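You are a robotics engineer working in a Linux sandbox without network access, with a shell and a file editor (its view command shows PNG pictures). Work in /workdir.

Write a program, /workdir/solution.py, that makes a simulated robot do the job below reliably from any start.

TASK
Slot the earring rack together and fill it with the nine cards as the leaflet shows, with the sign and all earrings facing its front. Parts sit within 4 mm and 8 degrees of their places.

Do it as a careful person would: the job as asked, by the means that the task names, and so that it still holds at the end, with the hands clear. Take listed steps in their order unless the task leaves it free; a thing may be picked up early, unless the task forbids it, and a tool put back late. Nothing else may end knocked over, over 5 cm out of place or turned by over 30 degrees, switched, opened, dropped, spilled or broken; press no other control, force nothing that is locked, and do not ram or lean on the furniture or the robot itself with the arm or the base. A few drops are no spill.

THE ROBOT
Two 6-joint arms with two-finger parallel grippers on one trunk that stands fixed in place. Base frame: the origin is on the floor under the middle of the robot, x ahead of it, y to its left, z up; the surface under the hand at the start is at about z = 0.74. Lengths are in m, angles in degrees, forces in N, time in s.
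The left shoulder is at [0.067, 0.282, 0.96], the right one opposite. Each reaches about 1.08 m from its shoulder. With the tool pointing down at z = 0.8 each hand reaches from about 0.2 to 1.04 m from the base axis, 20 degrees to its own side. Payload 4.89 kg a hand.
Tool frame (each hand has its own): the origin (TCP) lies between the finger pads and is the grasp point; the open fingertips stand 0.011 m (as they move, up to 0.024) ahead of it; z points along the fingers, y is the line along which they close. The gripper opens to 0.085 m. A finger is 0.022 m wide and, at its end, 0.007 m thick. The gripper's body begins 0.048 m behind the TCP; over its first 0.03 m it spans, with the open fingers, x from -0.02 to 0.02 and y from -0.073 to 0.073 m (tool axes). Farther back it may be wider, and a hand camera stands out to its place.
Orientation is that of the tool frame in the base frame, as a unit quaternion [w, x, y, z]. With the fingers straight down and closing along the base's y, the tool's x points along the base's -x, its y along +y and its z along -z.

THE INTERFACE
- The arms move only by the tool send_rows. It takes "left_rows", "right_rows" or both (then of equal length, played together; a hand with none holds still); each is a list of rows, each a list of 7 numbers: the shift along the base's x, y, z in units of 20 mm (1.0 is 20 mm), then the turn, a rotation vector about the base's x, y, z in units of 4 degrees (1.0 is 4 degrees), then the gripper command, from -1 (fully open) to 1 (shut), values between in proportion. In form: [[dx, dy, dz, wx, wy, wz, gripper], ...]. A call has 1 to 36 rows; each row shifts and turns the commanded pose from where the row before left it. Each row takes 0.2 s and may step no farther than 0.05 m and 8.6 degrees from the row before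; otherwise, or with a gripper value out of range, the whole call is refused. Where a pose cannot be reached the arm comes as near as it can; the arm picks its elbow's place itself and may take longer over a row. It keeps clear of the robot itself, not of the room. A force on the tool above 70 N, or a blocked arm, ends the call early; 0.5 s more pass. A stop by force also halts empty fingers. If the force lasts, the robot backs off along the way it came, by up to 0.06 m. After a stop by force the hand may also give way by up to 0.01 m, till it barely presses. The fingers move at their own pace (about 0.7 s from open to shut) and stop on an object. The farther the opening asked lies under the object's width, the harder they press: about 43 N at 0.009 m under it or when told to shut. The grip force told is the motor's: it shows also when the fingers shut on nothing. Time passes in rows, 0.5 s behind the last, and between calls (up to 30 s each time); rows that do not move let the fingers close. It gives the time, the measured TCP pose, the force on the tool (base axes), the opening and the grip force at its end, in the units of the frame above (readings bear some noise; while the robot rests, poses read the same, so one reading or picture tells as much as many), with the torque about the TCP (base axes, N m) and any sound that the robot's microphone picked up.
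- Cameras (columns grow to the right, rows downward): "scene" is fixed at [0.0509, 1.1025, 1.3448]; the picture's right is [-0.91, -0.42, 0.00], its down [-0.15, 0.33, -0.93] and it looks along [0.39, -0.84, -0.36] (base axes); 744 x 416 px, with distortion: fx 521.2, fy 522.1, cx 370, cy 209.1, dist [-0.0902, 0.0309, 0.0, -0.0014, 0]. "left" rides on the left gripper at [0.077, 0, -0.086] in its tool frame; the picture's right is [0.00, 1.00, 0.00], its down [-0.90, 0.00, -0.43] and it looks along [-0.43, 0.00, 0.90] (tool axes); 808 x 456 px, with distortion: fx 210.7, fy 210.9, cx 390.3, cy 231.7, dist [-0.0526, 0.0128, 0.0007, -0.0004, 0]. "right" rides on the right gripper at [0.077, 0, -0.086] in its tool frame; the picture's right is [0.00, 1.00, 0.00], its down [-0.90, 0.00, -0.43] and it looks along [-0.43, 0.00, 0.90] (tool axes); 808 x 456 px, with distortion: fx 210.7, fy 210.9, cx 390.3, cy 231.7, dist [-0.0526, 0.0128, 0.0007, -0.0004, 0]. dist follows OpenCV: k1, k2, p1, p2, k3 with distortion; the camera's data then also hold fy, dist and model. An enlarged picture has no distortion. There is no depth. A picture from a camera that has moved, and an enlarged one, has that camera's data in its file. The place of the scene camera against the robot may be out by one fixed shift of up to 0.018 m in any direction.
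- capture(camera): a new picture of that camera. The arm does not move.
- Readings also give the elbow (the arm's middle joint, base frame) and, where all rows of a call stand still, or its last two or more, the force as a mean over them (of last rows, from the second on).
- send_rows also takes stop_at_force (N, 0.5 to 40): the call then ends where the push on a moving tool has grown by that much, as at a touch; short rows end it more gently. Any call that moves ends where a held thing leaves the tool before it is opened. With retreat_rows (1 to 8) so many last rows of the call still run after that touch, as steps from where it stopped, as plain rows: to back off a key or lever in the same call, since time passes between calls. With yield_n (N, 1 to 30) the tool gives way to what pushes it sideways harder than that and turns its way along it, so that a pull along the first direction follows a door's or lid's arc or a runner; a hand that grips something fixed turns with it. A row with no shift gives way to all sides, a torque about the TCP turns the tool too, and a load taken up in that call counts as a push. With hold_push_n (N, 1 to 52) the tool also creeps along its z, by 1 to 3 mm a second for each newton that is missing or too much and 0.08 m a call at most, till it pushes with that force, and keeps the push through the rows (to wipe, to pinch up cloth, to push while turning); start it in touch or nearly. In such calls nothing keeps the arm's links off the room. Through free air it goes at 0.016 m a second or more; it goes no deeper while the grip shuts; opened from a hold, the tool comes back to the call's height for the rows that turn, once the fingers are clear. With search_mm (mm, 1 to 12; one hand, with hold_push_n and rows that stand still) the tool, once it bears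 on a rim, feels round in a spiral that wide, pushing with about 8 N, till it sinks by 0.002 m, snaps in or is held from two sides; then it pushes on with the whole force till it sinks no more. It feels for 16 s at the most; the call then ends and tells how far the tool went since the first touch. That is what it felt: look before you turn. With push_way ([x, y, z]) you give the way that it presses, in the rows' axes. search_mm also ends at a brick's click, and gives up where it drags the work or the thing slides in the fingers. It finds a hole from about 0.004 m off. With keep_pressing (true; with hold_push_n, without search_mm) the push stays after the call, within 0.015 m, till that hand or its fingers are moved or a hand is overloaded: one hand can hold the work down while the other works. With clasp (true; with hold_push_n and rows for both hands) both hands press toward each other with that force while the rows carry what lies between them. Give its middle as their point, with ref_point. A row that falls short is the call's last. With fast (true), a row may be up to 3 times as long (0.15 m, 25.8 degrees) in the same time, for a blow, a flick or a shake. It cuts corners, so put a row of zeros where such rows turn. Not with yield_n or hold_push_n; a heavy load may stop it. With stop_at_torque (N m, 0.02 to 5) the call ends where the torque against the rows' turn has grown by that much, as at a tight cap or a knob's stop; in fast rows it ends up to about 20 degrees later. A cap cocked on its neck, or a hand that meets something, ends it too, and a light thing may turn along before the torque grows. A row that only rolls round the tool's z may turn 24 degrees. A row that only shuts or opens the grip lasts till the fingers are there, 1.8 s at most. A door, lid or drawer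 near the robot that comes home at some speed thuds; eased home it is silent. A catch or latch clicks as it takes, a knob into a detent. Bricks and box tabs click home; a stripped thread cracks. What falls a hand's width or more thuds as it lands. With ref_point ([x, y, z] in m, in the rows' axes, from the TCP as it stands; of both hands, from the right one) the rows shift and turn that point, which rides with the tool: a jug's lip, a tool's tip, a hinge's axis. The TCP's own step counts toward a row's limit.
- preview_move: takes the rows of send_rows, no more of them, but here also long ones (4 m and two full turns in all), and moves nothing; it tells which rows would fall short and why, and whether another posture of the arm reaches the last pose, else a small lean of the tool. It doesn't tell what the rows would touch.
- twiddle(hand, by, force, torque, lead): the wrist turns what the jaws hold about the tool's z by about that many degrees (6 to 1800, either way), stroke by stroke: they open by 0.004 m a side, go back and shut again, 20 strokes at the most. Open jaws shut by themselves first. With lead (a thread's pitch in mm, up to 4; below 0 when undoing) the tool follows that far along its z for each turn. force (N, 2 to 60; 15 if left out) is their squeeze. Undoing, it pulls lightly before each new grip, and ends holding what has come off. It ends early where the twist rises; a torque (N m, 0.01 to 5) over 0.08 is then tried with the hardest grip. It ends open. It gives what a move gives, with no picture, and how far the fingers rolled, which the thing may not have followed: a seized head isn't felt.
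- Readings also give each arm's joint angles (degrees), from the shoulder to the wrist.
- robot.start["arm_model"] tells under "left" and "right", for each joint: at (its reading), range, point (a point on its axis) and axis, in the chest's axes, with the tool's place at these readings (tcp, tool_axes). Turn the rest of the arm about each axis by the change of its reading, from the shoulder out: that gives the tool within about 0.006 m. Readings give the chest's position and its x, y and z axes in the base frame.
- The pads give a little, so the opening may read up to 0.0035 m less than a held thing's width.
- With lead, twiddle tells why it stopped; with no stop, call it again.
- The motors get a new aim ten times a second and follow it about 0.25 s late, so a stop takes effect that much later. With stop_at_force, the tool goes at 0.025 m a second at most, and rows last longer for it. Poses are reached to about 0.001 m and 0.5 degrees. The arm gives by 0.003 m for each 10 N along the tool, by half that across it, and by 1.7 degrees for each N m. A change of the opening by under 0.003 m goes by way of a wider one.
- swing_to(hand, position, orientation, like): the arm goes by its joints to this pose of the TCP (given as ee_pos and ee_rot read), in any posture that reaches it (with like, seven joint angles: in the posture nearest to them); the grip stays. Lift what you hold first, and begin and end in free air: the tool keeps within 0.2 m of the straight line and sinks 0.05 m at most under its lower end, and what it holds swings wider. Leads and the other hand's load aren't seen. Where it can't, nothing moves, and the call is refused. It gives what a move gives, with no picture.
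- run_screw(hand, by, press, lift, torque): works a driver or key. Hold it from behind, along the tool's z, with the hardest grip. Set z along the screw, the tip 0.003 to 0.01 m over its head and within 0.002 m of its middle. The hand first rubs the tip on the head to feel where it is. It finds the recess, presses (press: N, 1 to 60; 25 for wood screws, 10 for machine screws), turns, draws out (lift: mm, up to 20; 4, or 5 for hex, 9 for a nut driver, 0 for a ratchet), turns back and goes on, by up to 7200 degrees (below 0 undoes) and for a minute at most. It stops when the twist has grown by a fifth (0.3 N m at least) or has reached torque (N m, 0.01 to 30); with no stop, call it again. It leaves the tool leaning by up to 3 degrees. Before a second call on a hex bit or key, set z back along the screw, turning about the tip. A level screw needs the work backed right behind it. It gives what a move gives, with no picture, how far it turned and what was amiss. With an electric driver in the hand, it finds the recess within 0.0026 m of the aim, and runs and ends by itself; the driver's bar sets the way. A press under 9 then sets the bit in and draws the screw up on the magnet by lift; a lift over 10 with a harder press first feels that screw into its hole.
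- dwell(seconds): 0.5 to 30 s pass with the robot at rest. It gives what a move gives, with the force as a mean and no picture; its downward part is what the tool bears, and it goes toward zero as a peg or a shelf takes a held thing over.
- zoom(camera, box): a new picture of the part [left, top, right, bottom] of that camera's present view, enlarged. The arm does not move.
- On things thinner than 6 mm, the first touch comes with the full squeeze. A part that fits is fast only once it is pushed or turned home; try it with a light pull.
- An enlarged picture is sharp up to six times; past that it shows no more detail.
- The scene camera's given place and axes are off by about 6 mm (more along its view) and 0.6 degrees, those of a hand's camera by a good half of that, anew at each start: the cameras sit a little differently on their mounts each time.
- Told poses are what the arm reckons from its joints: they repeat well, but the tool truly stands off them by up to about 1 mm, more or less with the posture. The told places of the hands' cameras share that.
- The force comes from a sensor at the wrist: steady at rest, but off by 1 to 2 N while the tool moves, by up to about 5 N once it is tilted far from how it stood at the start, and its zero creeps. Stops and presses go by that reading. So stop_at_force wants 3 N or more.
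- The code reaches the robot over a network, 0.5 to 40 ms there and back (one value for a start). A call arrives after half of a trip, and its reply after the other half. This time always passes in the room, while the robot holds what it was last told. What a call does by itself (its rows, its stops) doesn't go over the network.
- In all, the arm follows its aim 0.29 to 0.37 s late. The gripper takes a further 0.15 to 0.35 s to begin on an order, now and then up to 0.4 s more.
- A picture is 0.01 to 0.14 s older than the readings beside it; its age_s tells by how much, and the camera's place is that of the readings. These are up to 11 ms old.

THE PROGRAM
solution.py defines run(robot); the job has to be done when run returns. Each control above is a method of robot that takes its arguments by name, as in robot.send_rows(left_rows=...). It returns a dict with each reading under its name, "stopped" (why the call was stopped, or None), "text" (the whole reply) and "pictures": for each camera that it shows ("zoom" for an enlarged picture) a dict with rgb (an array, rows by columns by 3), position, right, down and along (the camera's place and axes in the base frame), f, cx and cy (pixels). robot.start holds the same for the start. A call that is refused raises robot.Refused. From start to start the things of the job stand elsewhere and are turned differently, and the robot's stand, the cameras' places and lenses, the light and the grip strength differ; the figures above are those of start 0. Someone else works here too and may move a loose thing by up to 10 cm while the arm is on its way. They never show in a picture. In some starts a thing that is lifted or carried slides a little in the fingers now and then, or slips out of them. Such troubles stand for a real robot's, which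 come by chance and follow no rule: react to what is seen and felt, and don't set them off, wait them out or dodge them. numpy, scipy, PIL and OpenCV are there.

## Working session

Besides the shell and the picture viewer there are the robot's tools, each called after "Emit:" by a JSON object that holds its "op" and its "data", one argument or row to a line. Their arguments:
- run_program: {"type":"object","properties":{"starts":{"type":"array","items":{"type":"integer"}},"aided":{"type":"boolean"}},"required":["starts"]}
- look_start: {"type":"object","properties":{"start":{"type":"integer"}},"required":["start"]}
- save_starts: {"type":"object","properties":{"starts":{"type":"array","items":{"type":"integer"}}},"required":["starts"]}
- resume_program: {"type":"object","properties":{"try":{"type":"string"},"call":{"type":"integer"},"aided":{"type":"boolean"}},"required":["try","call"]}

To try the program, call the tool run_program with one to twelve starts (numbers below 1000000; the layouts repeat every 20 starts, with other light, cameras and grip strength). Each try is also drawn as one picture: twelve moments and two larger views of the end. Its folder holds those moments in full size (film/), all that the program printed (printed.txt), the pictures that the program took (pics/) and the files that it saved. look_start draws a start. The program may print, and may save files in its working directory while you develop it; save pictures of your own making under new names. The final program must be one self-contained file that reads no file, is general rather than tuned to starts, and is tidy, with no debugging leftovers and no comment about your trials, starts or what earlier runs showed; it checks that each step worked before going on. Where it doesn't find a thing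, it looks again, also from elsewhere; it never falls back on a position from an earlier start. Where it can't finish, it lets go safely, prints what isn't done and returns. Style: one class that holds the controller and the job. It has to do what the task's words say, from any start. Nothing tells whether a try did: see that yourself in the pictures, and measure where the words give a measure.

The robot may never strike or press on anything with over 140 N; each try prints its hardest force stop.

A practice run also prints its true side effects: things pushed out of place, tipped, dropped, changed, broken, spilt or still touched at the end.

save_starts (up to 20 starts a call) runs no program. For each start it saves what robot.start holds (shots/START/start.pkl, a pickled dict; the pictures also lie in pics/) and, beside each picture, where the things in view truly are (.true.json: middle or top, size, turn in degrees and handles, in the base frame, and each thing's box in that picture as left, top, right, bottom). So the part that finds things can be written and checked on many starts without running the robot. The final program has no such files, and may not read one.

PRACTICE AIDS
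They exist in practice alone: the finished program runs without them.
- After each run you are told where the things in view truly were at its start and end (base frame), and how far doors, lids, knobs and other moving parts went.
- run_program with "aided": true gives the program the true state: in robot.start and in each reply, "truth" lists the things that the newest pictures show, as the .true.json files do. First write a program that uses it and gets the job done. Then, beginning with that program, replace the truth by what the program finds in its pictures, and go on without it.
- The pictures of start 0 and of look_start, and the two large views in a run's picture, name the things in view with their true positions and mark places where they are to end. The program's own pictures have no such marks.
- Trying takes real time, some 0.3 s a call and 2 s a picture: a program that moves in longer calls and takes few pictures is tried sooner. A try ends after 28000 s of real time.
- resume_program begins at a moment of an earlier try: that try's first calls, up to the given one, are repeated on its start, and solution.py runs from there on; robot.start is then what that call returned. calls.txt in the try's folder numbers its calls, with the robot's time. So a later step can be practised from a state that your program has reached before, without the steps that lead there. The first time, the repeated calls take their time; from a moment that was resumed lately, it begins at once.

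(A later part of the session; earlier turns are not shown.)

```bash
cd /workdir && cat src/p2_find.py && cat /tmp/f2.py
```

```text
    # ------------------------------------------------------------------ finding things by their colours

    def colours_at(self, views, points, screens=()):
        """The colours, against the table's, that these points show in these pictures."""
        found = [np.zeros((0, 3))]
        for view in views:
            columns, rows = np.rint(self.project(view, points[self.in_sight(view, points, screens)])[0]).astype(int).T
            found.append(view.colours[rows, columns] - self.table_colour[view.hand])
        return np.concatenate(found)

    def note_table(self, views):
        """Takes the table's colour from the cooler half of what one hand's pictures show of it."""
        hand = views[0].hand
        self.table_colour[hand] = np.zeros(3, np.float32)
        found = self.colours_at(views, grid(range(400, 900, 10), range(-400, 300, 10), [TABLE]))
        self.table_colour[hand] = np.median(found[found[:, 0] < np.percentile(found[:, 0], 70)], axis=0)

    def wall(self, views, lines):
        """Of these lines on the table, from near to far, a point of the one along which it meets a wall."""
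        shades = [self.colours_at(views, line)[:, 2] for line in lines]
        profile = np.array([np.median(shade) if len(shade) > 5 else np.nan for shade in shades])
        crease = np.nan_to_num(np.minimum(profile[:-8], profile[8:]) - profile[4:-4])
        return lines[3 + crease.argmax() if crease.max() > 0.1 else 0][0]

    def tint_images(self, view, tints):
        """How well each pixel fits each colour, and last where the hand leaves the view free."""
        free = np.isinf(self.depth_image(view, self.loads(view))).astype(np.float32)
        colours = view.colours - self.table_colour[view.hand]
        images = []
        for tint in tints:
            low, high = np.array(TINTS[tint], np.float32).T
            inside = np.minimum(colours - low, high - colours) / np.float32([0.1, 0.04, 0.3])
            images.append(np.clip(inside.min(axis=2) + 0.5, 0, 1) * free)
        return [*images, free]

    def candidates(self, views, thing, centre, radius, yaws, count):
        """The likeliest poses of a thing with all that stands in it, within a square on the table, by their colours."""
        cell, group = 4.0, self.group(thing)
        rest = shift(z=thing.pose[2, 3]) @ inv(upright(thing.pose)) @ thing.pose
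        probes = [(tint, weight / sum(other.kind == member.kind for other in group),
                   carry(rest @ inv(thing.pose) @ member.pose, points))
                  for member in group for tint, weight, points in PROBES[member.kind] if member is thing or weight > 0]
        border = int(max(np.linalg.norm(points[:, :2], axis=1).max() for _, _, points in probes) / cell) + 2
        size = 2 * int(radius / cell) + 1
        corner = np.array(centre[:2]) - cell * (size // 2)
        tints = sorted({tint for tint, _, _ in probes})
        images = [self.tint_images(view, tints) for view in views]
        maps = {}
        for z in {round(z) for _, _, points in probes for z in points[:, 2]}:
            plane = np.array([[cell, 0, corner[0] - cell * border], [0, cell, corner[1] - cell * border], [0, 0, z], [0, 0, 1]])
            total = 0
            for view, layers in zip(views, images):
                lens = np.array([[view.f, 0, view.centre[0]], [0, view.f, view.centre[1]], [0, 0, 1]])
                warp = lens @ (inv(self.eye(view)) @ plane)[:3]
                cells = np.arange(size + 2 * border)
                ahead = warp[2, 0] * cells + warp[2, 1] * cells[:, None] + warp[2, 2] > 30
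                flags = cv2.INTER_LINEAR | cv2.WARP_INVERSE_MAP
                total += ahead * np.float32([cv2.warpPerspective(layer, warp, ahead.shape, flags=flags) for layer in layers])
            maps[z] = dict(zip(tints, total[:-1] / (total[-1] + 0.1)))
        best, best_yaw = np.full((size, size), -9, np.float32), np.zeros((size, size))
        for yaw in yaws:
            score = np.zeros((size, size), np.float32)
            for tint, weight, points in probes:
                for x, y, z in carry(turn(z=yaw), points):
                    column, row = border + round(x / cell), border + round(y / cell)
                    score += weight / len(points) * maps[round(z)][tint][row:row + size, column:column + size]
            best_yaw[score > best] = yaw
            best = np.maximum(best, score)
        places = corner + cell * np.dstack(np.meshgrid(np.arange(size), np.arange(size)))
        half = np.abs(carry(rest, corners(thing.model))[:, :2]).max(axis=0)
        found = []
        while len(found) < count and best.max() > 0.4:
            peak = np.unravel_index(best.argmax(), best.shape)
            pose = shift(*places[peak]) @ turn(z=best_yaw[peak])
            found.append(pose @ rest)
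            offsets = np.abs((places - places[peak]) @ pose[:2, :2])
            alike = np.abs((best_yaw - best_yaw[peak] + 90) % 180 - 90) < 20
            best[np.all(offsets < half + 8, axis=2) | alike & np.all(offsets < 2 * half, axis=2)] = -9
        return found

    def support(self, views, model, pose):
        """The share of a model's edges that the pictures show, each one with some leeway for its camera's error."""
        fits = [self.fit([view], model, pose, (6, 6, 6, 0.05, 0.05, 1), (11, 11, 10, 0, 0, 0), frame=upright(pose))
                for view in views]
        return sum(fit.match * fit.samples for fit in fits) / (sum(fit.samples for fit in fits) + 1)

    def search(self, views, thing, centre, radius, yaws, count=1):
        """Up to count poses for a thing: found by its colours, and borne out by its edges."""
        model, found = self.group_model(thing), []
        poses = [self.fit(views, model, pose, (6, 6, 0.3, 0.05, 0.05, 3), (9, 9, 0, 0, 0, 5), frame=upright(pose)).pose
                 for pose in self.candidates(views, thing, centre, radius, yaws, count + 1)]
        for support, pose in sorted(((self.support(views, model, pose), pose) for pose in poses), key=lambda pair: -pair[0]):
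            if support > 0.62 and all(np.linalg.norm((pose - other)[:3, 3]) > 20 for other in found):
                found.append(pose)
        return found[:count]

    # ------------------------------------------------------------------ finding a part that may lie in any way

    def clues(self, view, part):
        """What a picture shows of a part: the distances to edges that nothing else explains, by direction, and to its colours."""
        screens = self.obstacles(part)
        slopes = [np.int16(np.clip(30 * slope / view.grain, -20000, 20000)) for slope in view.slopes]
        edges = cv2.Canny(*slopes, 120, 220, L2gradient=True) > 0
        known = np.zeros(edges.shape, np.uint8)
        points = along_edges(joined(screens), 20000)[0]
        columns, rows = np.rint(self.project(view, points[self.in_sight(view, points, screens)])[0]).astype(int).T
        known[rows, columns] = 1
        scale = view.f / (self.eye(view)[2, 3] - TABLE)
        depth = self.depth_image(view, screens)
        edges &= (cv2.dilate(known, np.ones((2 * int(scale) + 3,) * 2)) == 0) & (depth > 120)
        leaflet = [screen for screen in screens if screen[0] is MODELS["leaflet"]]
        edges &= np.isinf(depth) | (depth < self.depth_image(view, leaflet))
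        slope_u, slope_v = view.slopes
        doubled = np.arctan2(np.sum(-2 * slope_u * slope_v, axis=2), np.sum(slope_v ** 2 - slope_u ** 2, axis=2))
        masks = [~edges | (np.cos(doubled - 2 * np.pi * k / DIRECTIONS) < np.cos(0.6)) for k in range(DIRECTIONS)]
        tinted = self.tint_images(view, [part.name if part.kind == "card" else "any wood"])[0] > 0.4
        masks.append(~tinted & ~vivid(view.colours - self.table_colour[view.hand]))
        distances = [cv2.distanceTransform(mask.astype(np.uint8), cv2.DIST_L2, 3) / scale for mask in masks]
        return SimpleNamespace(view=view, depth=depth, distances=distances, scale=scale)

    def likeness(self, clue, model, poses, slack):
        """How well a model at each of these poses lies on a picture's new edges, within slack, and on its own colours."""
        near = [np.maximum(1 - distance / slack, 0) for distance in clue.distances]
        layers = [layer - cv2.blur(layer, (int(8 * slack * clue.scale) | 1,) * 2) for layer in near[:-1]] + [2 * near[-1] - 2]
        layers, depth = (np.pad(images, ((0, 0), (1, 1), (1, 1))) for images in (np.float32(layers), clue.depth[None]))
        points, ways = along_edges(model, int(10 + 70 / slack))
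        points = np.r_[points, within_boxes(model, 8)]
        view, scores = clue.view, []
        for some in np.array_split(poses, len(poses) // 4000 + 1):
            chunk = np.float32(inv(self.eye(view))[:3]) @ some
            x, y, z = chunk.transpose(1, 0, 2) @ np.float32(np.c_[points, np.ones(len(points))].T)
            dx, dy, dz = chunk[..., :3].transpose(1, 0, 2) @ np.float32(ways.T)
            x, y, count = x / np.maximum(z, 1), y / np.maximum(z, 1), len(ways)
            layer = np.full(x.shape, DIRECTIONS)
            angles = np.arctan2(dy - y[:, :count] * dz, dx - x[:, :count] * dz)
            layer[:, :count] = np.rint(angles * (DIRECTIONS / np.pi)).astype(int) % DIRECTIONS
            columns, rows = (np.clip(np.float32(view.f) * a + np.float32(centre + 1.5), 0, size - 1).astype(int)
                             for a, centre, size in zip((x, y), view.centre, depth.shape[:0:-1]))
            evidence = np.where(z < depth[0, rows, columns] + slack, layers[layer, rows, columns], -0.008 * slack)
            scores.append(evidence[:, :count].mean(axis=1) + evidence[:, count:].mean(axis=1))
        return np.concatenate(scores)

    def hunt(self, views, part, centre, radius, guesses):
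        """The likeliest poses of a part round a place, with their scores: many are drawn by lot, the good ones improved."""
        lot, count = self.lot, 400000
        clues = [self.clues(view, part) for view in views]
        pivot, half = shift(*middle(part.model)), extent(part.model)
        model = joined([(part.model, inv(pivot))])
        poses = np.tile(np.eye(4, dtype=np.float32), (count, 1, 1))
        for chunk in np.split(poses, 20):
            leans = np.c_[lot.uniform(-180, 180, len(chunk)), np.maximum(lot.uniform(-50, 90, len(chunk)), 0)]
            sides = lot.choice(CUBE_TURNS, len(chunk))[:, :3, :3]
            chunk[:, :3, :3] = Rotation.from_euler("ZX", leans, degrees=True).as_matrix() @ sides
        poses[:, :2, 3] = centre[:2] + lot.uniform(-radius, radius, (count, 2))
        poses[:, 2, 3] = TABLE + np.abs(poses[:, 2, :3]) @ half + lot.choice([4, 4, 24, 110], count) * lot.uniform(0, 1, count)
        poses[:200] = lot.choice(guesses, 200) @ pivot
        levers = np.sqrt(np.sum(half ** 2) - half ** 2)
        for slack, kept, tries in ((10, count, 1), (8, 8000, 16), (6, 3000, 30), (4.5, 1000, 60),
                                   (3.5, 400, 80), (2.5, 200, 120), (2, 100, 150)):
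            steps = np.tile(np.eye(4, dtype=np.float32), (tries, 1, 1))
            spread = slack * np.linspace(0, 1, tries)[:, None] * lot.normal(size=(tries, 6))
            steps[:, :3, 3], steps[:, :3, :3] = 0.7 * spread[:, :3], Rotation.from_rotvec(spread[:, 3:] / levers).as_matrix()
            trials = (poses[:kept, None] @ steps).reshape(-1, 4, 4)
            trials[:, 2, 3] = np.maximum(trials[:, 2, 3], TABLE - 2 + np.abs(trials[:, 2, :3]) @ half)
            scores = sum(self.likeness(clue, model, trials, slack) for clue in clues).reshape(-1, tries) / len(views)
            order = np.argsort(-scores.max(axis=1))
            poses, scores = trials[order * tries + scores.argmax(axis=1)[order]], scores.max(axis=1)[order]
        apart = [k for k in range(len(poses)) if np.all(np.linalg.norm(poses[:k, :3, 3] - poses[k, :3, 3], axis=1) > 3)]
        return [(to_pose(to_six(poses[k])) @ inv(pivot), scores[k]) for k in apart[:6]]

    def facing(self, views, part, pose):
        """From 1 if a part's faces show the colours that this pose gives them to -1 if not; 0 if they are hidden."""
        kind, screens = KINDS[part.kind], [(part.model, pose), *self.obstacles(part)]
        if not kind.marks:
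            return 1
        views = [view for view in views if abs(unit((inv(pose) @ self.eye(view))[:3, 3])[1]) >= kind.glance]
        votes = np.concatenate([vote * (2 * kind.test(self.colours_at(views, carry(pose, points), screens)) - 1)
                                for vote, points in kind.marks])
        return votes.sum() / max(len(votes), 10)

    def best_turn(self, views, part, pose, former, trust):
        """Of the ways to turn a part over within its outline, the one that edges, colours and its former pose bear out best."""
        pivot, half = shift(*middle(part.model)), extent(part.model)
        turns = [pose @ pivot @ way @ inv(pivot) for way in CUBE_TURNS if np.allclose(np.abs(way[:3, :3]) @ half, half, atol=1)]
        fits = [self.fit(views, part.model, turned, (1, 1, 1, 2, 2, 2), None, self.obstacles(part), pose @ pivot)
                for turned in turns]
        most = max(fit.samples for fit in fits) + 1
        merits = [(fit.match - 0.4) * fit.samples / most + 0.3 * self.facing(views, part, fit.pose)
                  + trust * np.sum(fit.pose[:3, :3] * former[:3, :3]) for fit in fits]
        self.note("TURNS", np.array(merits), np.array([fit.match for fit in fits]))
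        return fits[int(np.argmax(merits))]

exec(open('/workdir/tools/fin.py').read())
run='035_start411'; b=reload(run)
tray=next(t for t in b.things if t.kind=='card holder')
T=[(385,158),(420,303),(463,232)]
cards=[t for t in b.things if t.kind=='card']
part=min(cards,key=lambda c:np.linalg.norm(c.pose[:2,3]-(379,301))); part.name='white card'
b.things=[t for t in b.things if t.kind!='card' or t is part or min(np.linalg.norm(t.pose[:2,3]-p) for p in T)<20]
part.host=None; part.astray=True
views=[view(b,run,c,'left') for c in (251,253,255,257,259)]
b.catch_up(views)
for v in views:
    u=np.rint(b.project(v,np.array([[344,301,749.]]))[0][0]).astype(int); print(v.rgb[u[1],u[0]],v.colours[u[1],u[0]]-b.table_colour['left'],b.table_colour['left'])
pivot=shift(*middle(CARD))
for pose,score in b.hunt(views,part,np.array([380,300,775.]),75,[part.pose]):
    f=b.fit(views,CARD,pose,(3,3,3,4,4,4),None,b.obstacles(part),pose@pivot); print(round(score,2),round(f.match,2),f.samples,(f.pose@pivot)[:3,3],f.pose[:3,1])
```

```bash
cd /workdir && cat src/p4_job.py
```

```text
    # ------------------------------------------------------------------ taking a part

    @staticmethod
    def backed(pose, length):
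        """A tool pose drawn back and up in the plane between its fingers."""
        return shift(*(length * unit([0, 0, 1] - pose[2, 1] * pose[:3, 1]))) @ pose

    def fits_hand(self, hand, pose, opening, rise, scenery, margin=2.5):
        """Whether the hand has room at this pose, and on the way up from it."""
        poses = [self.backed(pose, length) for length in np.linspace(0, rise, 5)]
        return all(self.reaches(hand, pose) for pose in poses) and self.room(hand, poses, hand_shape(opening), scenery) > margin

    def strain(self, hand, pose):
        """How unhandy a pose is: far on the other arm's side, at a stretch, or with the wrist wound up."""
        span = self.posture(hand, pose[:3, 3], pose[:3, 2]).span
        return max(-SIDE[hand] * pose[1, 3], 0) / 40 + max(span - 770, 0) / 12 + max(abs(self.roll(hand, pose)) - 140, 0) / 10

    def distrust(self, hand, grasp):
        """A cost for what has already gone wrong with this hand and this grasp."""
        return sum(3 + 12 * (tried is grasp) for side, tried in self.failed if side == hand)

    def can_take(self, hand, part, grasp, margin=2.5):
        """Whether a hand can get to a part, and round it alone, with its fingertips just clear of what the part rests on."""
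        pose, lift, scenery = stance(part.pose) @ grasp.pose, KINDS[part.kind].lift, self.scenery(part)
        return (self.fits_hand(hand, shift(z=2.5) @ pose, grasp.opening, lift, scenery, margin)
                and gap(joined([(hand_shape(grasp.width), shift(z=2.5) @ pose)]), scenery) > 0
                and self.accessible(hand, self.backed(pose, lift), hand_shape(grasp.opening)))

    def fits_seat(self, hand, part, grip, width, seat):
        """Whether a hand that holds a part at this pose has room to put it into this seat from above."""
        return grip[2, 2] < -0.5 and abs(grip[2, 1]) < 0.1 and self.fits_hand(
            hand, self.base.pose @ seat @ grip, width + RELEASE, KINDS[part.kind].depth + HOVER, self.scenery(part))

    def can_deliver(self, hand, part, grip, width, seat, start):
        """Whether a hand that holds a part at this pose can bring it from start to its seat, and get away."""
        scenery = self.scenery(part)
        hover = shift(z=KINDS[part.kind].depth + HOVER) @ self.base.pose @ seat @ grip
        laden = joined([(hand_shape(width), shift()), (part.model, inv(grip))])
        filled = joined([(scenery, shift()), (part.model, self.base.pose @ seat)])
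        return (self.fits_seat(hand, part, grip, width, seat) and self.route(hand, start, hover, laden, scenery)
                and self.route(hand, hover, self.parking(hand), hand_shape(width + RELEASE), filled))

    def plan(self, parts, seats):
        """The handiest way for one hand to bring one of these parts to one of these seats: hand, part and grasp."""
        kind = KINDS[parts[0].kind]
        options = []
        for hand, part, grasp, seat in itertools.product(SIDE, parts, kind.grasps, seats):
            strains = (self.strain(hand, shift(z=kind.lift) @ pose @ grasp.pose)
                       for pose in (stance(part.pose), self.base.pose @ seat))
            options.append((grasp.cost + sum(strains) + self.distrust(hand, grasp), hand, part, grasp, seat))
        for _, hand, part, grasp, seat in sorted(options, key=lambda option: option[0]):
            lifted = shift(z=kind.lift) @ stance(part.pose) @ grasp.pose
            if (lifted[2, 2] < -0.5 and gap(joined([(hand_shape(50), grasp.pose)]), part.model) > 3
                    and self.fits_seat(hand, part, grasp.pose, grasp.width, seat) and self.can_take(hand, part, grasp)
                    and self.can_deliver(hand, part, grasp.pose, grasp.width, seat, lifted)):
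                return hand, part, grasp
        return None

    def plan_pinch(self, part):
        """The handiest way to get hold of a part in any way at all: hand, part and grasp."""
        options = []
        for hand, grasp in itertools.product(SIDE, KINDS[part.kind].pinches):
            pose = part.pose @ grasp.pose
            if pose[2, 2] < -0.55 and self.distrust(hand, grasp) < 6:
                options.append((grasp.cost + 10 * pose[2, 2] + self.strain(hand, pose) + self.distrust(hand, grasp), hand, grasp))
        options.sort(key=lambda option: option[0])
        return next(((hand, part, grasp) for margin in (2.5, 1) for _, hand, grasp in options
                     if self.can_take(hand, part, grasp, margin)), None)

    def grip(self, hand, part, grasp):
        """Shuts the fingers on a part, and takes it for the hand's load if they hold it and nothing more."""
        self.set_jaws(hand, grasp.shut)
        if not self.holds(hand, grasp, 0.9):
            self.set_jaws(hand, grasp.opening)
            return False
        slip = to_six(inv(self.tool(hand)) @ stance(part.pose) @ grasp.pose) * [1, 0, 1, 0, 1, 0]
        part.grasp, part.held, part.host = grasp, to_pose(slip) @ inv(grasp.pose), None
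        self.load[hand], self.load[OTHER[hand]] = part, None
        return True

    def pick(self, hand, part, grasp):
        """Looks at a part from close by, takes hold of it and lifts it clear."""
        lift, holder = KINDS[part.kind].lift, part.host or part
        self.jaws[hand] = grasp.opening
        if not self.make_way(hand, self.backed(stance(part.pose) @ grasp.pose, lift)):
            self.failed.append((hand, grasp))
            raise Setback("the %s hand has no free way" % hand)
        view = self.picture(hand, carry(holder.pose, corners(self.group_model(holder))))
        former, untouched = holder.pose, holder.origin is None
        seen = self.refit([view], holder, (3, 3, 0.7, 0.1, 0.1, 1.5), (5, 5, 0, 0, 0, 2), reach=100 * untouched)
        if untouched and (not seen or np.linalg.norm((holder.pose - former)[:3, 3]) > 12):
            self.shift_group(holder, former)
            self.find_again(hand, holder)
            raise Setback("the %s was not where it had been" % part.name)
        part.origin = part.origin or (holder, inv(holder.pose) @ part.pose)
        aim = self.corrected(hand, stance(part.pose) @ grasp.pose)
        arrived = self.move(hand, self.backed(aim, lift - 6), aim, speed=7, rest=1, stop_at_force=7)
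        arrived = arrived or np.linalg.norm((self.tool(hand) - aim)[:3, 3]) < 2.5
        if arrived and self.grip(hand, part, grasp):
            ways = [shift(z=lift) @ self.aim[hand], self.backed(self.aim[hand], lift)]
            rooms = [self.room(hand, self.between(hand, self.aim[hand], way, 8)[2:], self.outline(hand), self.scenery())
                     for way in ways]
            if self.move(hand, ways[int(np.argmax(rooms))], speed=12, rest=0, stop_at_force=14):
                return
            self.let_go(hand, self.tool(hand) @ part.held)
        else:
            self.go(hand, self.backed(aim, lift), speed=15)
        self.failed.append((hand, grasp))
        part.host, part.astray = None, True
        raise Setback("the %s could not be taken" % part.name)

    def let_go(self, hand, pose):
        """Opens the fingers round the held part, which now rests at this pose, and draws them up."""
        part, self.load[hand] = self.load[hand], None
        part.pose = pose
        self.set_jaws(hand, part.grasp.width + RELEASE)
        self.go(hand, self.backed(self.aim[hand], KINDS[part.kind].depth + HOVER), speed=15)

    # ------------------------------------------------------------------ parts that lie where no hand gets hold of them

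    @staticmethod
    def tipped(card, side, angle):
        """The pose of a card that lay face down, tipped over its earring towards one side, then over its edge."""
        over_earring, over_edge = shift(16 * side, -5.1), shift(22.5 * side, -0.7)
        return (card @ over_earring @ turn(z=-side * min(angle, SEESAW)) @ inv(over_earring)
                @ over_edge @ turn(z=-side * max(angle - SEESAW, 0)) @ inv(over_edge))

    def plan_tipping(self, card):
        """For a card that lies face down: the hand that presses one edge down, its poses, and the other's grasp."""
        scenery, shut, options = self.scenery(card), hand_shape(0), []
        for hand, side in itertools.product(SIDE, (1, -1)):
            other, pinchers = OTHER[hand], []
            for grasp in KINDS["card"].edge_pinches:
                goal = self.tipped(card.pose, side, RAISED) @ grasp.pose
                way = [goal, goal @ shift(z=-40), goal @ shift(z=-STAND_OFF), self.withdrawn(goal)]
                if (grasp.pose[0, 2] * side > 0 and self.distrust(other, grasp) < 15
                        and self.room(other, way, hand_shape(grasp.opening), scenery) > 2.5):
                    pinchers.append((grasp, self.swept(other, way, hand_shape(grasp.opening))))
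            stages = [self.tipped(card.pose, side, angle) for angle in np.linspace(0, SEESAW, 4)]
            for presser in PRESSERS if pinchers else ():
                tool = turn(z=heading(card.pose) + 90 - 90 * side) @ presser
                corner = min(FINGERTIPS, key=lambda point: carry(tool, point) @ stages[-1][:3, 1])
                presses = [shift(*carry(stage, [19.3 * side, 0.7, 32])) @ tool @ shift(*-corner) for stage in stages]
                way = [presses[0], shift(z=30) @ presses[0], self.withdrawn(presses[-1])]
                if self.room(hand, way, shut, scenery) > 2.5:
                    space = self.swept(hand, way, shut)
                    options += [(clearance + self.lot.uniform(0, 10) - self.strain(hand, presses[0]),
                                 SimpleNamespace(hand=hand, side=side, presses=presses, grasp=grasp))
                                for grasp, pincher in pinchers if (clearance := min(gap(space, pincher), 10)) > 4]
        return max(options, key=lambda option: option[0])[1] if options else None

    @staticmethod
    def withdrawn(pose):
        return shift(z=30) @ pose @ shift(z=-45)

    def tip_up(self, card, tipping):
        """Presses a face-down card's edge to the table with one hand and takes the rising edge with the other."""
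        hand, other, side, grasp, lying = tipping.hand, OTHER[tipping.hand], tipping.side, tipping.grasp, card.pose
        self.jaws[hand], self.jaws[other] = 0, grasp.opening
        self.failed.append((other, grasp))
        self.travel(other, self.tipped(lying, side, RAISED) @ grasp.pose @ shift(z=-STAND_OFF))
        if not self.pass_by(hand, shift(z=30) @ tipping.presses[0]):
            raise Setback("the %s hand has no free way" % hand)
        points = carry(lying, middle(CARD) + grid(*[(-40, 40)] * 3))
        self.refit([self.picture(hand, points)], card, (2, 2, 0.01, 0.01, 0.01, 1), (4, 4, 0, 0, 0, 2))
        presses = [self.corrected(hand, card.pose @ inv(lying) @ press) for press in tipping.presses]
        card.pose, card.astray, edge = self.tipped(card.pose, side, SEESAW), True, shift(22.5 * side, -0.7, 32)
        self.go(hand, shift(z=4) @ presses[0], speed=8)
        self.move(hand, *presses, shift(z=-5) @ presses[-1], speed=1.2, stop_at_force=3.5)
        fit = self.fit_warily([self.picture(other, points), self.picture(hand, points)], CARD, card.pose, (2, 2, 2, 2, 2, 5),
                              (None, (5, 5, 0, 0, 0, 12)), self.obstacles(card), card.pose @ edge)
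        self.note("TIPPED", fit.match, fit.moved)
        if fit.match > 0.5 and abs(fit.moved[5]) < 7:
            card.pose = fit.pose @ edge @ turn(z=-side * (RAISED - SEESAW) - fit.moved[5]) @ inv(edge)
            goal = self.corrected(other, card.pose @ grasp.pose)
            self.go(other, goal @ shift(z=-35), speed=15)
            card.astray = not (self.move(other, goal, speed=6, stop_at_force=5) and self.grip(other, card, grasp))
        for arm in (hand, other):
            self.go(arm, self.withdrawn(self.aim[arm]), speed=15)
        if card.astray:
            raise Setback("the %s could not be taken by its raised edge" % card.name)
        self.failed.pop()

    def openness(self, part, places):
        """How far these places on the table lie from all other things, as far as both hands work well there."""
        outlines = along_edges(joined(self.obstacles(part)), 1500)[0][:, :2]
        distances = np.linalg.norm(places[:, None, :2] - outlines, axis=2).min(axis=1)
        stretch = np.max([np.linalg.norm((places - shoulder)[:, :2], axis=1) for shoulder in SHOULDER.values()], axis=0)
        return np.minimum(distances, 130) - 0.6 * np.maximum(stretch - 660, 0) - 5 * np.maximum(400 - places[:, 0], 0)

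    def pushes(self, part):
        """Free, straight pushes towards open table and away from where a part has lain, the best first: start and step."""
        centre, others = carry(part.pose, middle(part.model)), [joined([other]) for other in self.obstacles(part)]
        points, options = carry(part.pose, corners(part.model)) - centre, []
        lying = joined([(part.model, shift(z=3) @ part.pose)])
        heights = [TABLE + height for height in SKIMS] + [centre[2] + rise for rise in (0, 12) if centre[2] > TABLE + 22]
        for bearing, length in itertools.product(range(0, 360, 15), (25, 55, 90, 130)):
            way = turn(z=bearing)[:3, 0]
            moved = joined([(lying, shift(*(share * length * way))) for share in np.linspace(0.2, 1, 7)])
            if any(gap(moved, other) < min(gap(lying, other), 3) - 1.5 for other in others):
                continue
            merit = (self.openness(part, centre + length * way[None])[0] - 0.1 * length + self.lot.uniform(0, 20)
                     - sum(0.4 * max(120 - np.linalg.norm(centre + length * way - place), 0) for place in part.trail))
            for (cost, pusher), height in itertools.product(PUSHERS, heights):
                for nearer, aside in ((0, 0), *self.lot.uniform((-6, -22), (14, 22), (2, 2))):
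                    behind = shift((points @ way).min() - 15 + nearer, aside)
                    start = shift(*centre[:2], height) @ turn(z=bearing) @ behind @ pusher
                    options.append((cost + (height - TABLE) / 2 + 2 * abs(aside) - merit, start, (length + 8) * way))
        return [option[1:] for option in sorted(options, key=lambda option: option[0])]

    def plan_push(self, part):
        """The best push that a hand has room for: the hand, where it starts, and its step."""
        scenery, lying, shut = self.scenery(part), joined([(part.model, part.pose)]), hand_shape(0)
        for start, step in self.pushes(part):
            if gap(joined([(shut, shift(z=1.5) @ start)]), scenery) < 2.5:
                continue
            path = [shift(*(share * step + [0, 0, 1.5])) @ start for share in np.linspace(0, 1, 9)]
            descent = [shift(z=height) @ path[0] for height in (45, 30, 15, 0)]
            coming, pushing = (gap(joined([(shut, pose) for pose in poses]), lying) for poses in (descent, path))
            if coming < 1.5 or pushing > -1:
< truncated lines 221-306 >
...t + self.distrust(other, grasp), grasp.pose) for grasp in options]
            k = self.meet(hand, stations, options[0].opening, STAND_OFF)
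            if k is not None:
                break
        else:
            raise Setback("the %s cannot be passed to the other hand" % part.name)
        grasp, tool = options[k], self.tool(hand)
        self.jaws[other] = grasp.opening
        self.go(other, tool @ part.held @ grasp.pose @ shift(z=-45), speed=20)
        view = self.picture(other, carry(tool @ part.held, corners(part.model)), 14)
        fit = self.fit_warily([view], part.model, tool @ part.held, (1, 2, 1, 1, 0.5, 1), (None, (3, 5, 0, 0, 0, 3)),
                              self.obstacles(), tool @ part.held @ grasp.pose @ shift(z=18))
        self.note("HANDOVER", other, round(fit.match, 2), fit.moved, "grasp", to_six(grasp.pose), "tools", tool[:3, 2:].T, self.tool(other)[:3, 2])
        part.sure = fit.match > 0.5
        part.pose = fit.pose if part.sure else tool @ part.held
        goal, width = self.corrected(other, stance(part.pose) @ grasp.pose), part.grasp.width
        if not (self.move(other, goal @ shift(z=-35), goal, speed=7, stop_at_force=5) and self.grip(other, part, grasp)):
            self.failed.append((other, grasp))
            part.sure = False
            self.go(other, goal @ shift(z=-STAND_OFF), speed=20)
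            raise Setback("the %s hand did not get hold of the %s" % (other, part.name))
        self.set_jaws(hand, width + RELEASE)
        self.go(hand, self.aim[hand] @ shift(z=-STAND_OFF), speed=20)

    # ------------------------------------------------------------------ putting a part into its seat

    def post_watch(self, hand):
        """Brings the idle hand to where its camera sees the rack's front or back; tells whether it got there."""
        target, side = carry(self.base.pose, [0, 0, 110]), SIDE[hand]
        scenery = joined([(self.scenery(), shift()), (self.keep_out(OTHER[hand]), shift())])
        posts = []
        for bearing, distance in itertools.product(range(65, 156, 10), (400, 470, 540)):
            pose = self.looking(target, side * bearing + 180, 30, distance)
            slant = max(0.8 - abs(np.sin(np.radians(side * bearing - heading(self.base.pose)))), 0)
            if self.reaches(hand, pose) and self.room(hand, [pose], self.outline(hand), scenery) > 22:
                there = np.allclose(pose, self.aim[hand], atol=0.03, rtol=0.02)
                posts.append((10 * slant + abs(bearing - 120) / 45 + abs(distance - 470) / 100 - 2 * there, there, pose))
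        return any(there or self.pass_by(hand, pose) for _, there, pose in sorted(posts, key=lambda post: post[0])[:3])

    def second_view(self, hand, points):
        """The idle hand's picture of these points, put on the footing on which the rack's pose is known."""
        view = self.picture(hand, points, 14)
        fit = self.fit([view], self.group_model(self.base), self.base.pose, (1.5, 1.5, 1.5, 0.05, 0.05, 0.05),
                       (3, 3, 0, 0, 0, 0), self.loads(view))
        if fit.match > 0.4:
            view.told = self.base.pose @ inv(fit.pose) @ view.told
        return view

    def look_at_load(self, hand, seat, watched):
        """Measures the rack, and how the part sits in the fingers; tells how far it has slid there, if it is seen."""
        part, tool = self.load[hand], self.tool(hand)
        points = np.r_[carry(self.base.pose @ seat, corners(part.model)), carry(tool @ part.held, corners(part.model))]
        views = [self.picture(hand, points, 14)]
        if not self.refit(views, self.base, (2, 2, 0.7, 0.1, 0.1, 0.6), (3, 3, 0, 0, 0, 0)):
            raise Setback("the rack was not where it had been")
        if watched:
            views.append(self.second_view(OTHER[hand], points))
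        fit = self.fit_warily(views, part.model, tool @ part.held, (3, 0.5, 5, 0.4, 4, 0.4),
                              (None, (4, 0, 8, 0, 7, 0), (9, 0, 20, 0, 12, 0)), self.obstacles(), tool @ shift(z=14),
                              extent(part.model)[:2].max())
        self.note('LOAD', part.name, round(fit.match, 2), fit.moved)
        if fit.match <= 0.5:
            return None
        part.held = inv(tool) @ fit.pose
        return np.abs(fit.moved).max()

    def offset(self, hand, seat):
        """The held part's pose against its seat."""
        return to_six(inv(self.base.pose @ seat) @ self.tool(hand) @ self.load[hand].held)

    def above(self, part, seat, height, aside=(0, 0)):
        """The pose of the hand that has its part this high over the mouth of a seat."""
        return self.base.pose @ seat @ shift(*aside, KINDS[part.kind].depth + height) @ inv(part.held)

    def sight(self, hand, seat, watched):
        """Looks at the held part just over its seat till it keeps still; tells whether it can be put in as it is held."""
        part = self.load[hand]
        for _ in range(3):
            self.move(hand, self.corrected(hand, self.above(part, seat, 12)), speed=10, stop_at_force=5)
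            slide = self.look_at_load(hand, seat, watched)
            if slide is None:
                continue
            if slide < 3:
                break
            if slide > 10 and not self.fits_seat(hand, part, inv(part.held), part.grasp.width, seat):
                return False
        return slide is not None

    def insert(self, hand, seat, watched):
        """Lines the held part up by sight and feels it into its seat, a little aside if need be; tells whether it is in."""
        part = self.load[hand]
        half = min(np.abs(corners(part.model)[:, :2]).max(), PANEL_XS[1])
        for aside in ((0, 0), (0, 0), (1, 0.5), (-1, -0.5), (-1, 0.5), (1, -0.5)):
            if not self.sight(hand, seat, watched):
                break
            for height in (3.5, 2.5, 2, 2):
                self.move(hand, self.corrected(hand, self.above(part, seat, height, aside)), speed=8, stop_at_force=6)
                error = self.offset(hand, seat) - [*aside, 0, 0, 0, 0]
                self.note("error", error)
                if np.hypot(*error[:2]) + half * np.radians(abs(error[5])) < 0.9 or self.now["stopped"]:
                    break
            for force, radius, pace in ((6, 0, 1.4), (11, 0.8, 0.6), (11, 0.8, 0.6)):
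                rest = self.offset(hand, seat)[2]
                if rest > 1.8:
                    steps = np.arange(1, (rest + 3.5) / pace + 1)
                    self.play(hand, [shift(radius * np.cos(k), radius * np.sin(k), -pace * k) @ self.aim[hand] for k in steps],
                              stop_at_force=force)
                    self.note("pressed", self.offset(hand, seat))
            if abs(self.offset(hand, seat)[2]) > 1.8:
                self.look_at_load(hand, seat, watched)
            if abs(self.offset(hand, seat)[2]) < 1.8:
                return True
        return False

    def place(self, hand, part, seat):
        """Carries the held part to its seat, puts it in, lets it go and checks that it sits."""
        self.travel(hand, self.above(part, seat, HOVER))
        watched = self.post_watch(OTHER[hand])
        view = self.picture(hand, carry(self.base.pose, corners(BASE)))
        if not self.refit([view], self.base, (3, 3, 0.7, 0.1, 0.1, 1.5), (5, 5, 0, 0, 0, 2)):
            self.find_again(hand, self.base)
            raise Setback("the rack was not where it had been")
        if not self.insert(hand, seat, watched):
            rise = (self.above(part, seat, HOVER) - self.aim[hand])[2, 3]
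            self.go(hand, shift(z=rise) @ self.aim[hand], speed=12)
            self.failed.append((hand, part.grasp))
            part.sure = False
            raise Setback("the %s did not go in" % part.name)
        self.take_seat(part, seat)
        self.let_go(hand, part.pose)
        points = carry(part.pose, corners(part.model))
        view = self.second_view(OTHER[hand], points) if watched else self.picture(hand, points)
        if not (self.sits(part, [view]) or self.sits(part, self.views_round(points.mean(axis=0), 120))):
            part.host, part.seat, part.astray = None, None, True
            raise Setback("the %s does not seem to sit in its place" % part.name)

    def take_seat(self, part, seat):
        """Enters a part as sitting in this seat."""
        part.host, part.seat, part.pose = self.base, seat, self.base.pose @ seat @ (SAG if part.kind == "card" else shift())

    def sits(self, part, views):
        """Whether these pictures show a part, and in its seat about as well as anywhere else."""
        screens = self.obstacles(part)
        fit = self.fit_warily(views, part.model, part.pose, (1, 1, 3, 2, 2, 0.5), (None, (0, 0, 14, 6, 6, 0)),
                              screens, part.pose @ shift(*middle(part.model)))
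        seated = (self.fit(views, part.model, part.pose @ turn(x=lean), (1, 0.5, 0.3, 1, 0.5, 0.5), None, screens)
                  for lean in (-2, 1))
        self.note('VERIFY', part.name, round(fit.match, 2), fit.moved)
        return fit.match > 0.45 and (np.all(np.abs(fit.moved) < TOLERANCE)
                                     or any(other.match > fit.match - 0.07 for other in seated))

    # ------------------------------------------------------------------ the job

    def free_seats(self, seats):
        taken = [thing.seat[:3, 3] for thing in self.things if thing.seat is not None]
        return [seat for seat in seats if not any(np.allclose(seat[:3, 3], place) for place in taken)]

    def fetch(self, name, seats):
        """Gets a part of this name into a hand, or at least nearer to that."""
        parts = [thing for thing in self.things if thing.name == name and thing.seat is None]
        parts = [part for part in parts if part.origin is not None] or parts
        part = parts[0]
        if part.astray:
            self.locate(part, seats)
            pivot = shift(*middle(part.model))
            for seat in seats:
                if part.sure and np.all(np.abs(to_six(inv(self.base.pose @ seat @ pivot) @ part.pose @ pivot)) < TOLERANCE):
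                    return self.take_seat(part, seat)
        if not any(self.fits_seat(hand, part, grasp.pose, grasp.width, seat)
                   for hand, grasp, seat in itertools.product(SIDE, KINDS[part.kind].grasps, seats)):
            raise Setback("no hand has room to put a %s in" % name)
        choice = self.plan(parts, seats) or self.plan_pinch(part)
        tipping = not choice and part.kind == "card" and part.pose[2, 1] > 0.9999 and self.plan_tipping(part)
        if choice:
            self.pick(*choice)
        elif tipping:
            self.tip_up(part, tipping)
        elif part.host is None:
            self.nudge(part)
        else:
            raise Setback("no hand can take a %s" % name)

    def advance(self, name, seats):
        """Takes the next step towards bringing a part of this name into one of these seats."""
        hand = next((hand for hand in SIDE if self.load[hand] is not None), None)
        if hand is None:
            return self.fetch(name, seats)
        part = self.load[hand]
        if not part.sure:
            return self.examine(hand)
        grip = inv(part.held)
        for seat in sorted(seats, key=lambda seat: self.strain(hand, shift(z=HOVER) @ self.base.pose @ seat @ grip)):
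            if (self.distrust(hand, part.grasp) < 25
                    and self.can_deliver(hand, part, grip, part.grasp.width, seat, self.aim[hand])):
                return self.place(hand, part, seat)
        return self.hand_over(hand, seats)

    def fill(self, name, seats):
        """Brings one part of this name into one of these seats, and gives up when the same thing keeps going wrong."""
        self.failed, setbacks = [], []
        for _ in range(40):
            try:
                self.advance(name, seats)
            except Setback as setback:
                self.note("SETBACK", setback)
                setbacks.append(str(setback))
                if setbacks.count(setbacks[-1]) > 5:
                    raise
            if len(self.free_seats(seats)) < len(seats):
                return
        raise Setback("no %s could be brought into its place" % name)

    def inspect(self):
        """Looks the rack over, in which a loose rail or panel shows in what it carries; tells whether all sits well."""
        views = self.views_round(carry(self.base.pose, [0, 0, 100]), 140)
        loose = [part for part in self.things if part.kind in ("card", "sign") and not self.sits(part, views)]
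        for part in loose:
            part.host, part.seat, part.astray = None, None, True
        return not loose

    def assemble(self):
        """Takes the leaflet's steps in their order, and makes good what the last look shows to be amiss."""
        for hand in SIDE:
            self.go(hand, shift(z=max(1080 - self.aim[hand][2, 3], 0)) @ self.aim[hand])
        for hand in SIDE:
            self.go(hand, self.parking(hand))
        self.take_stock()
        for _ in range(3):
            for name, seats in LEAFLET_STEPS:
                while self.free_seats(seats):
                    self.fill(name, self.free_seats(seats))
            if self.inspect():
                return
        raise Setback("not all parts sit as they should")

    def set_down(self, hand):
        """Lowers what a hand holds onto free table, and lets it go."""
        part, places = self.load[hand], grid(range(360, 761, 40), range(-320, 321, 40), [TABLE + 20])
        poses = [self.aim[hand], *(pointing(0, 0, 0, yaw) for yaw in (0, 90, -90))]
        for pose, place in itertools.product(poses, places[np.argsort(-self.openness(part, places))[:60]]):
            foot = np.r_[carry(pose @ part.held, middle(part.model))[:2], carry(pose, corners(self.outline(hand)))[:, 2].min()]
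            goal = shift(*(place - foot)) @ pose
            if self.room(hand, [goal], self.outline(hand), self.scenery()) > 10 and self.make_way(hand, goal):
                self.move(hand, shift(z=-25) @ goal, speed=5, stop_at_force=4)
                return self.let_go(hand, self.tool(hand) @ part.held)
        raise Setback("there is no room to set the %s down" % part.name)

    def run(self):
        """Does the job, says how it went, and ends with both hands empty and clear."""
        try:
            self.assemble()
            print("The rack is put together and holds all nine cards.")
        except Exception as trouble:
            missing = dict.fromkeys(name for name, seats in LEAFLET_STEPS if self.free_seats(seats))
            print("Not finished: %s. Not in place: %s." % (trouble, ", ".join(missing)))
        for hand in SIDE:
            try:
                self.aim[hand] = self.tool(hand)
                if self.load[hand] is not None:
                    self.set_down(hand)
                self.park(hand)
            except Exception as trouble:
                print("The %s hand is not clear: %s." % (hand, trouble))
```

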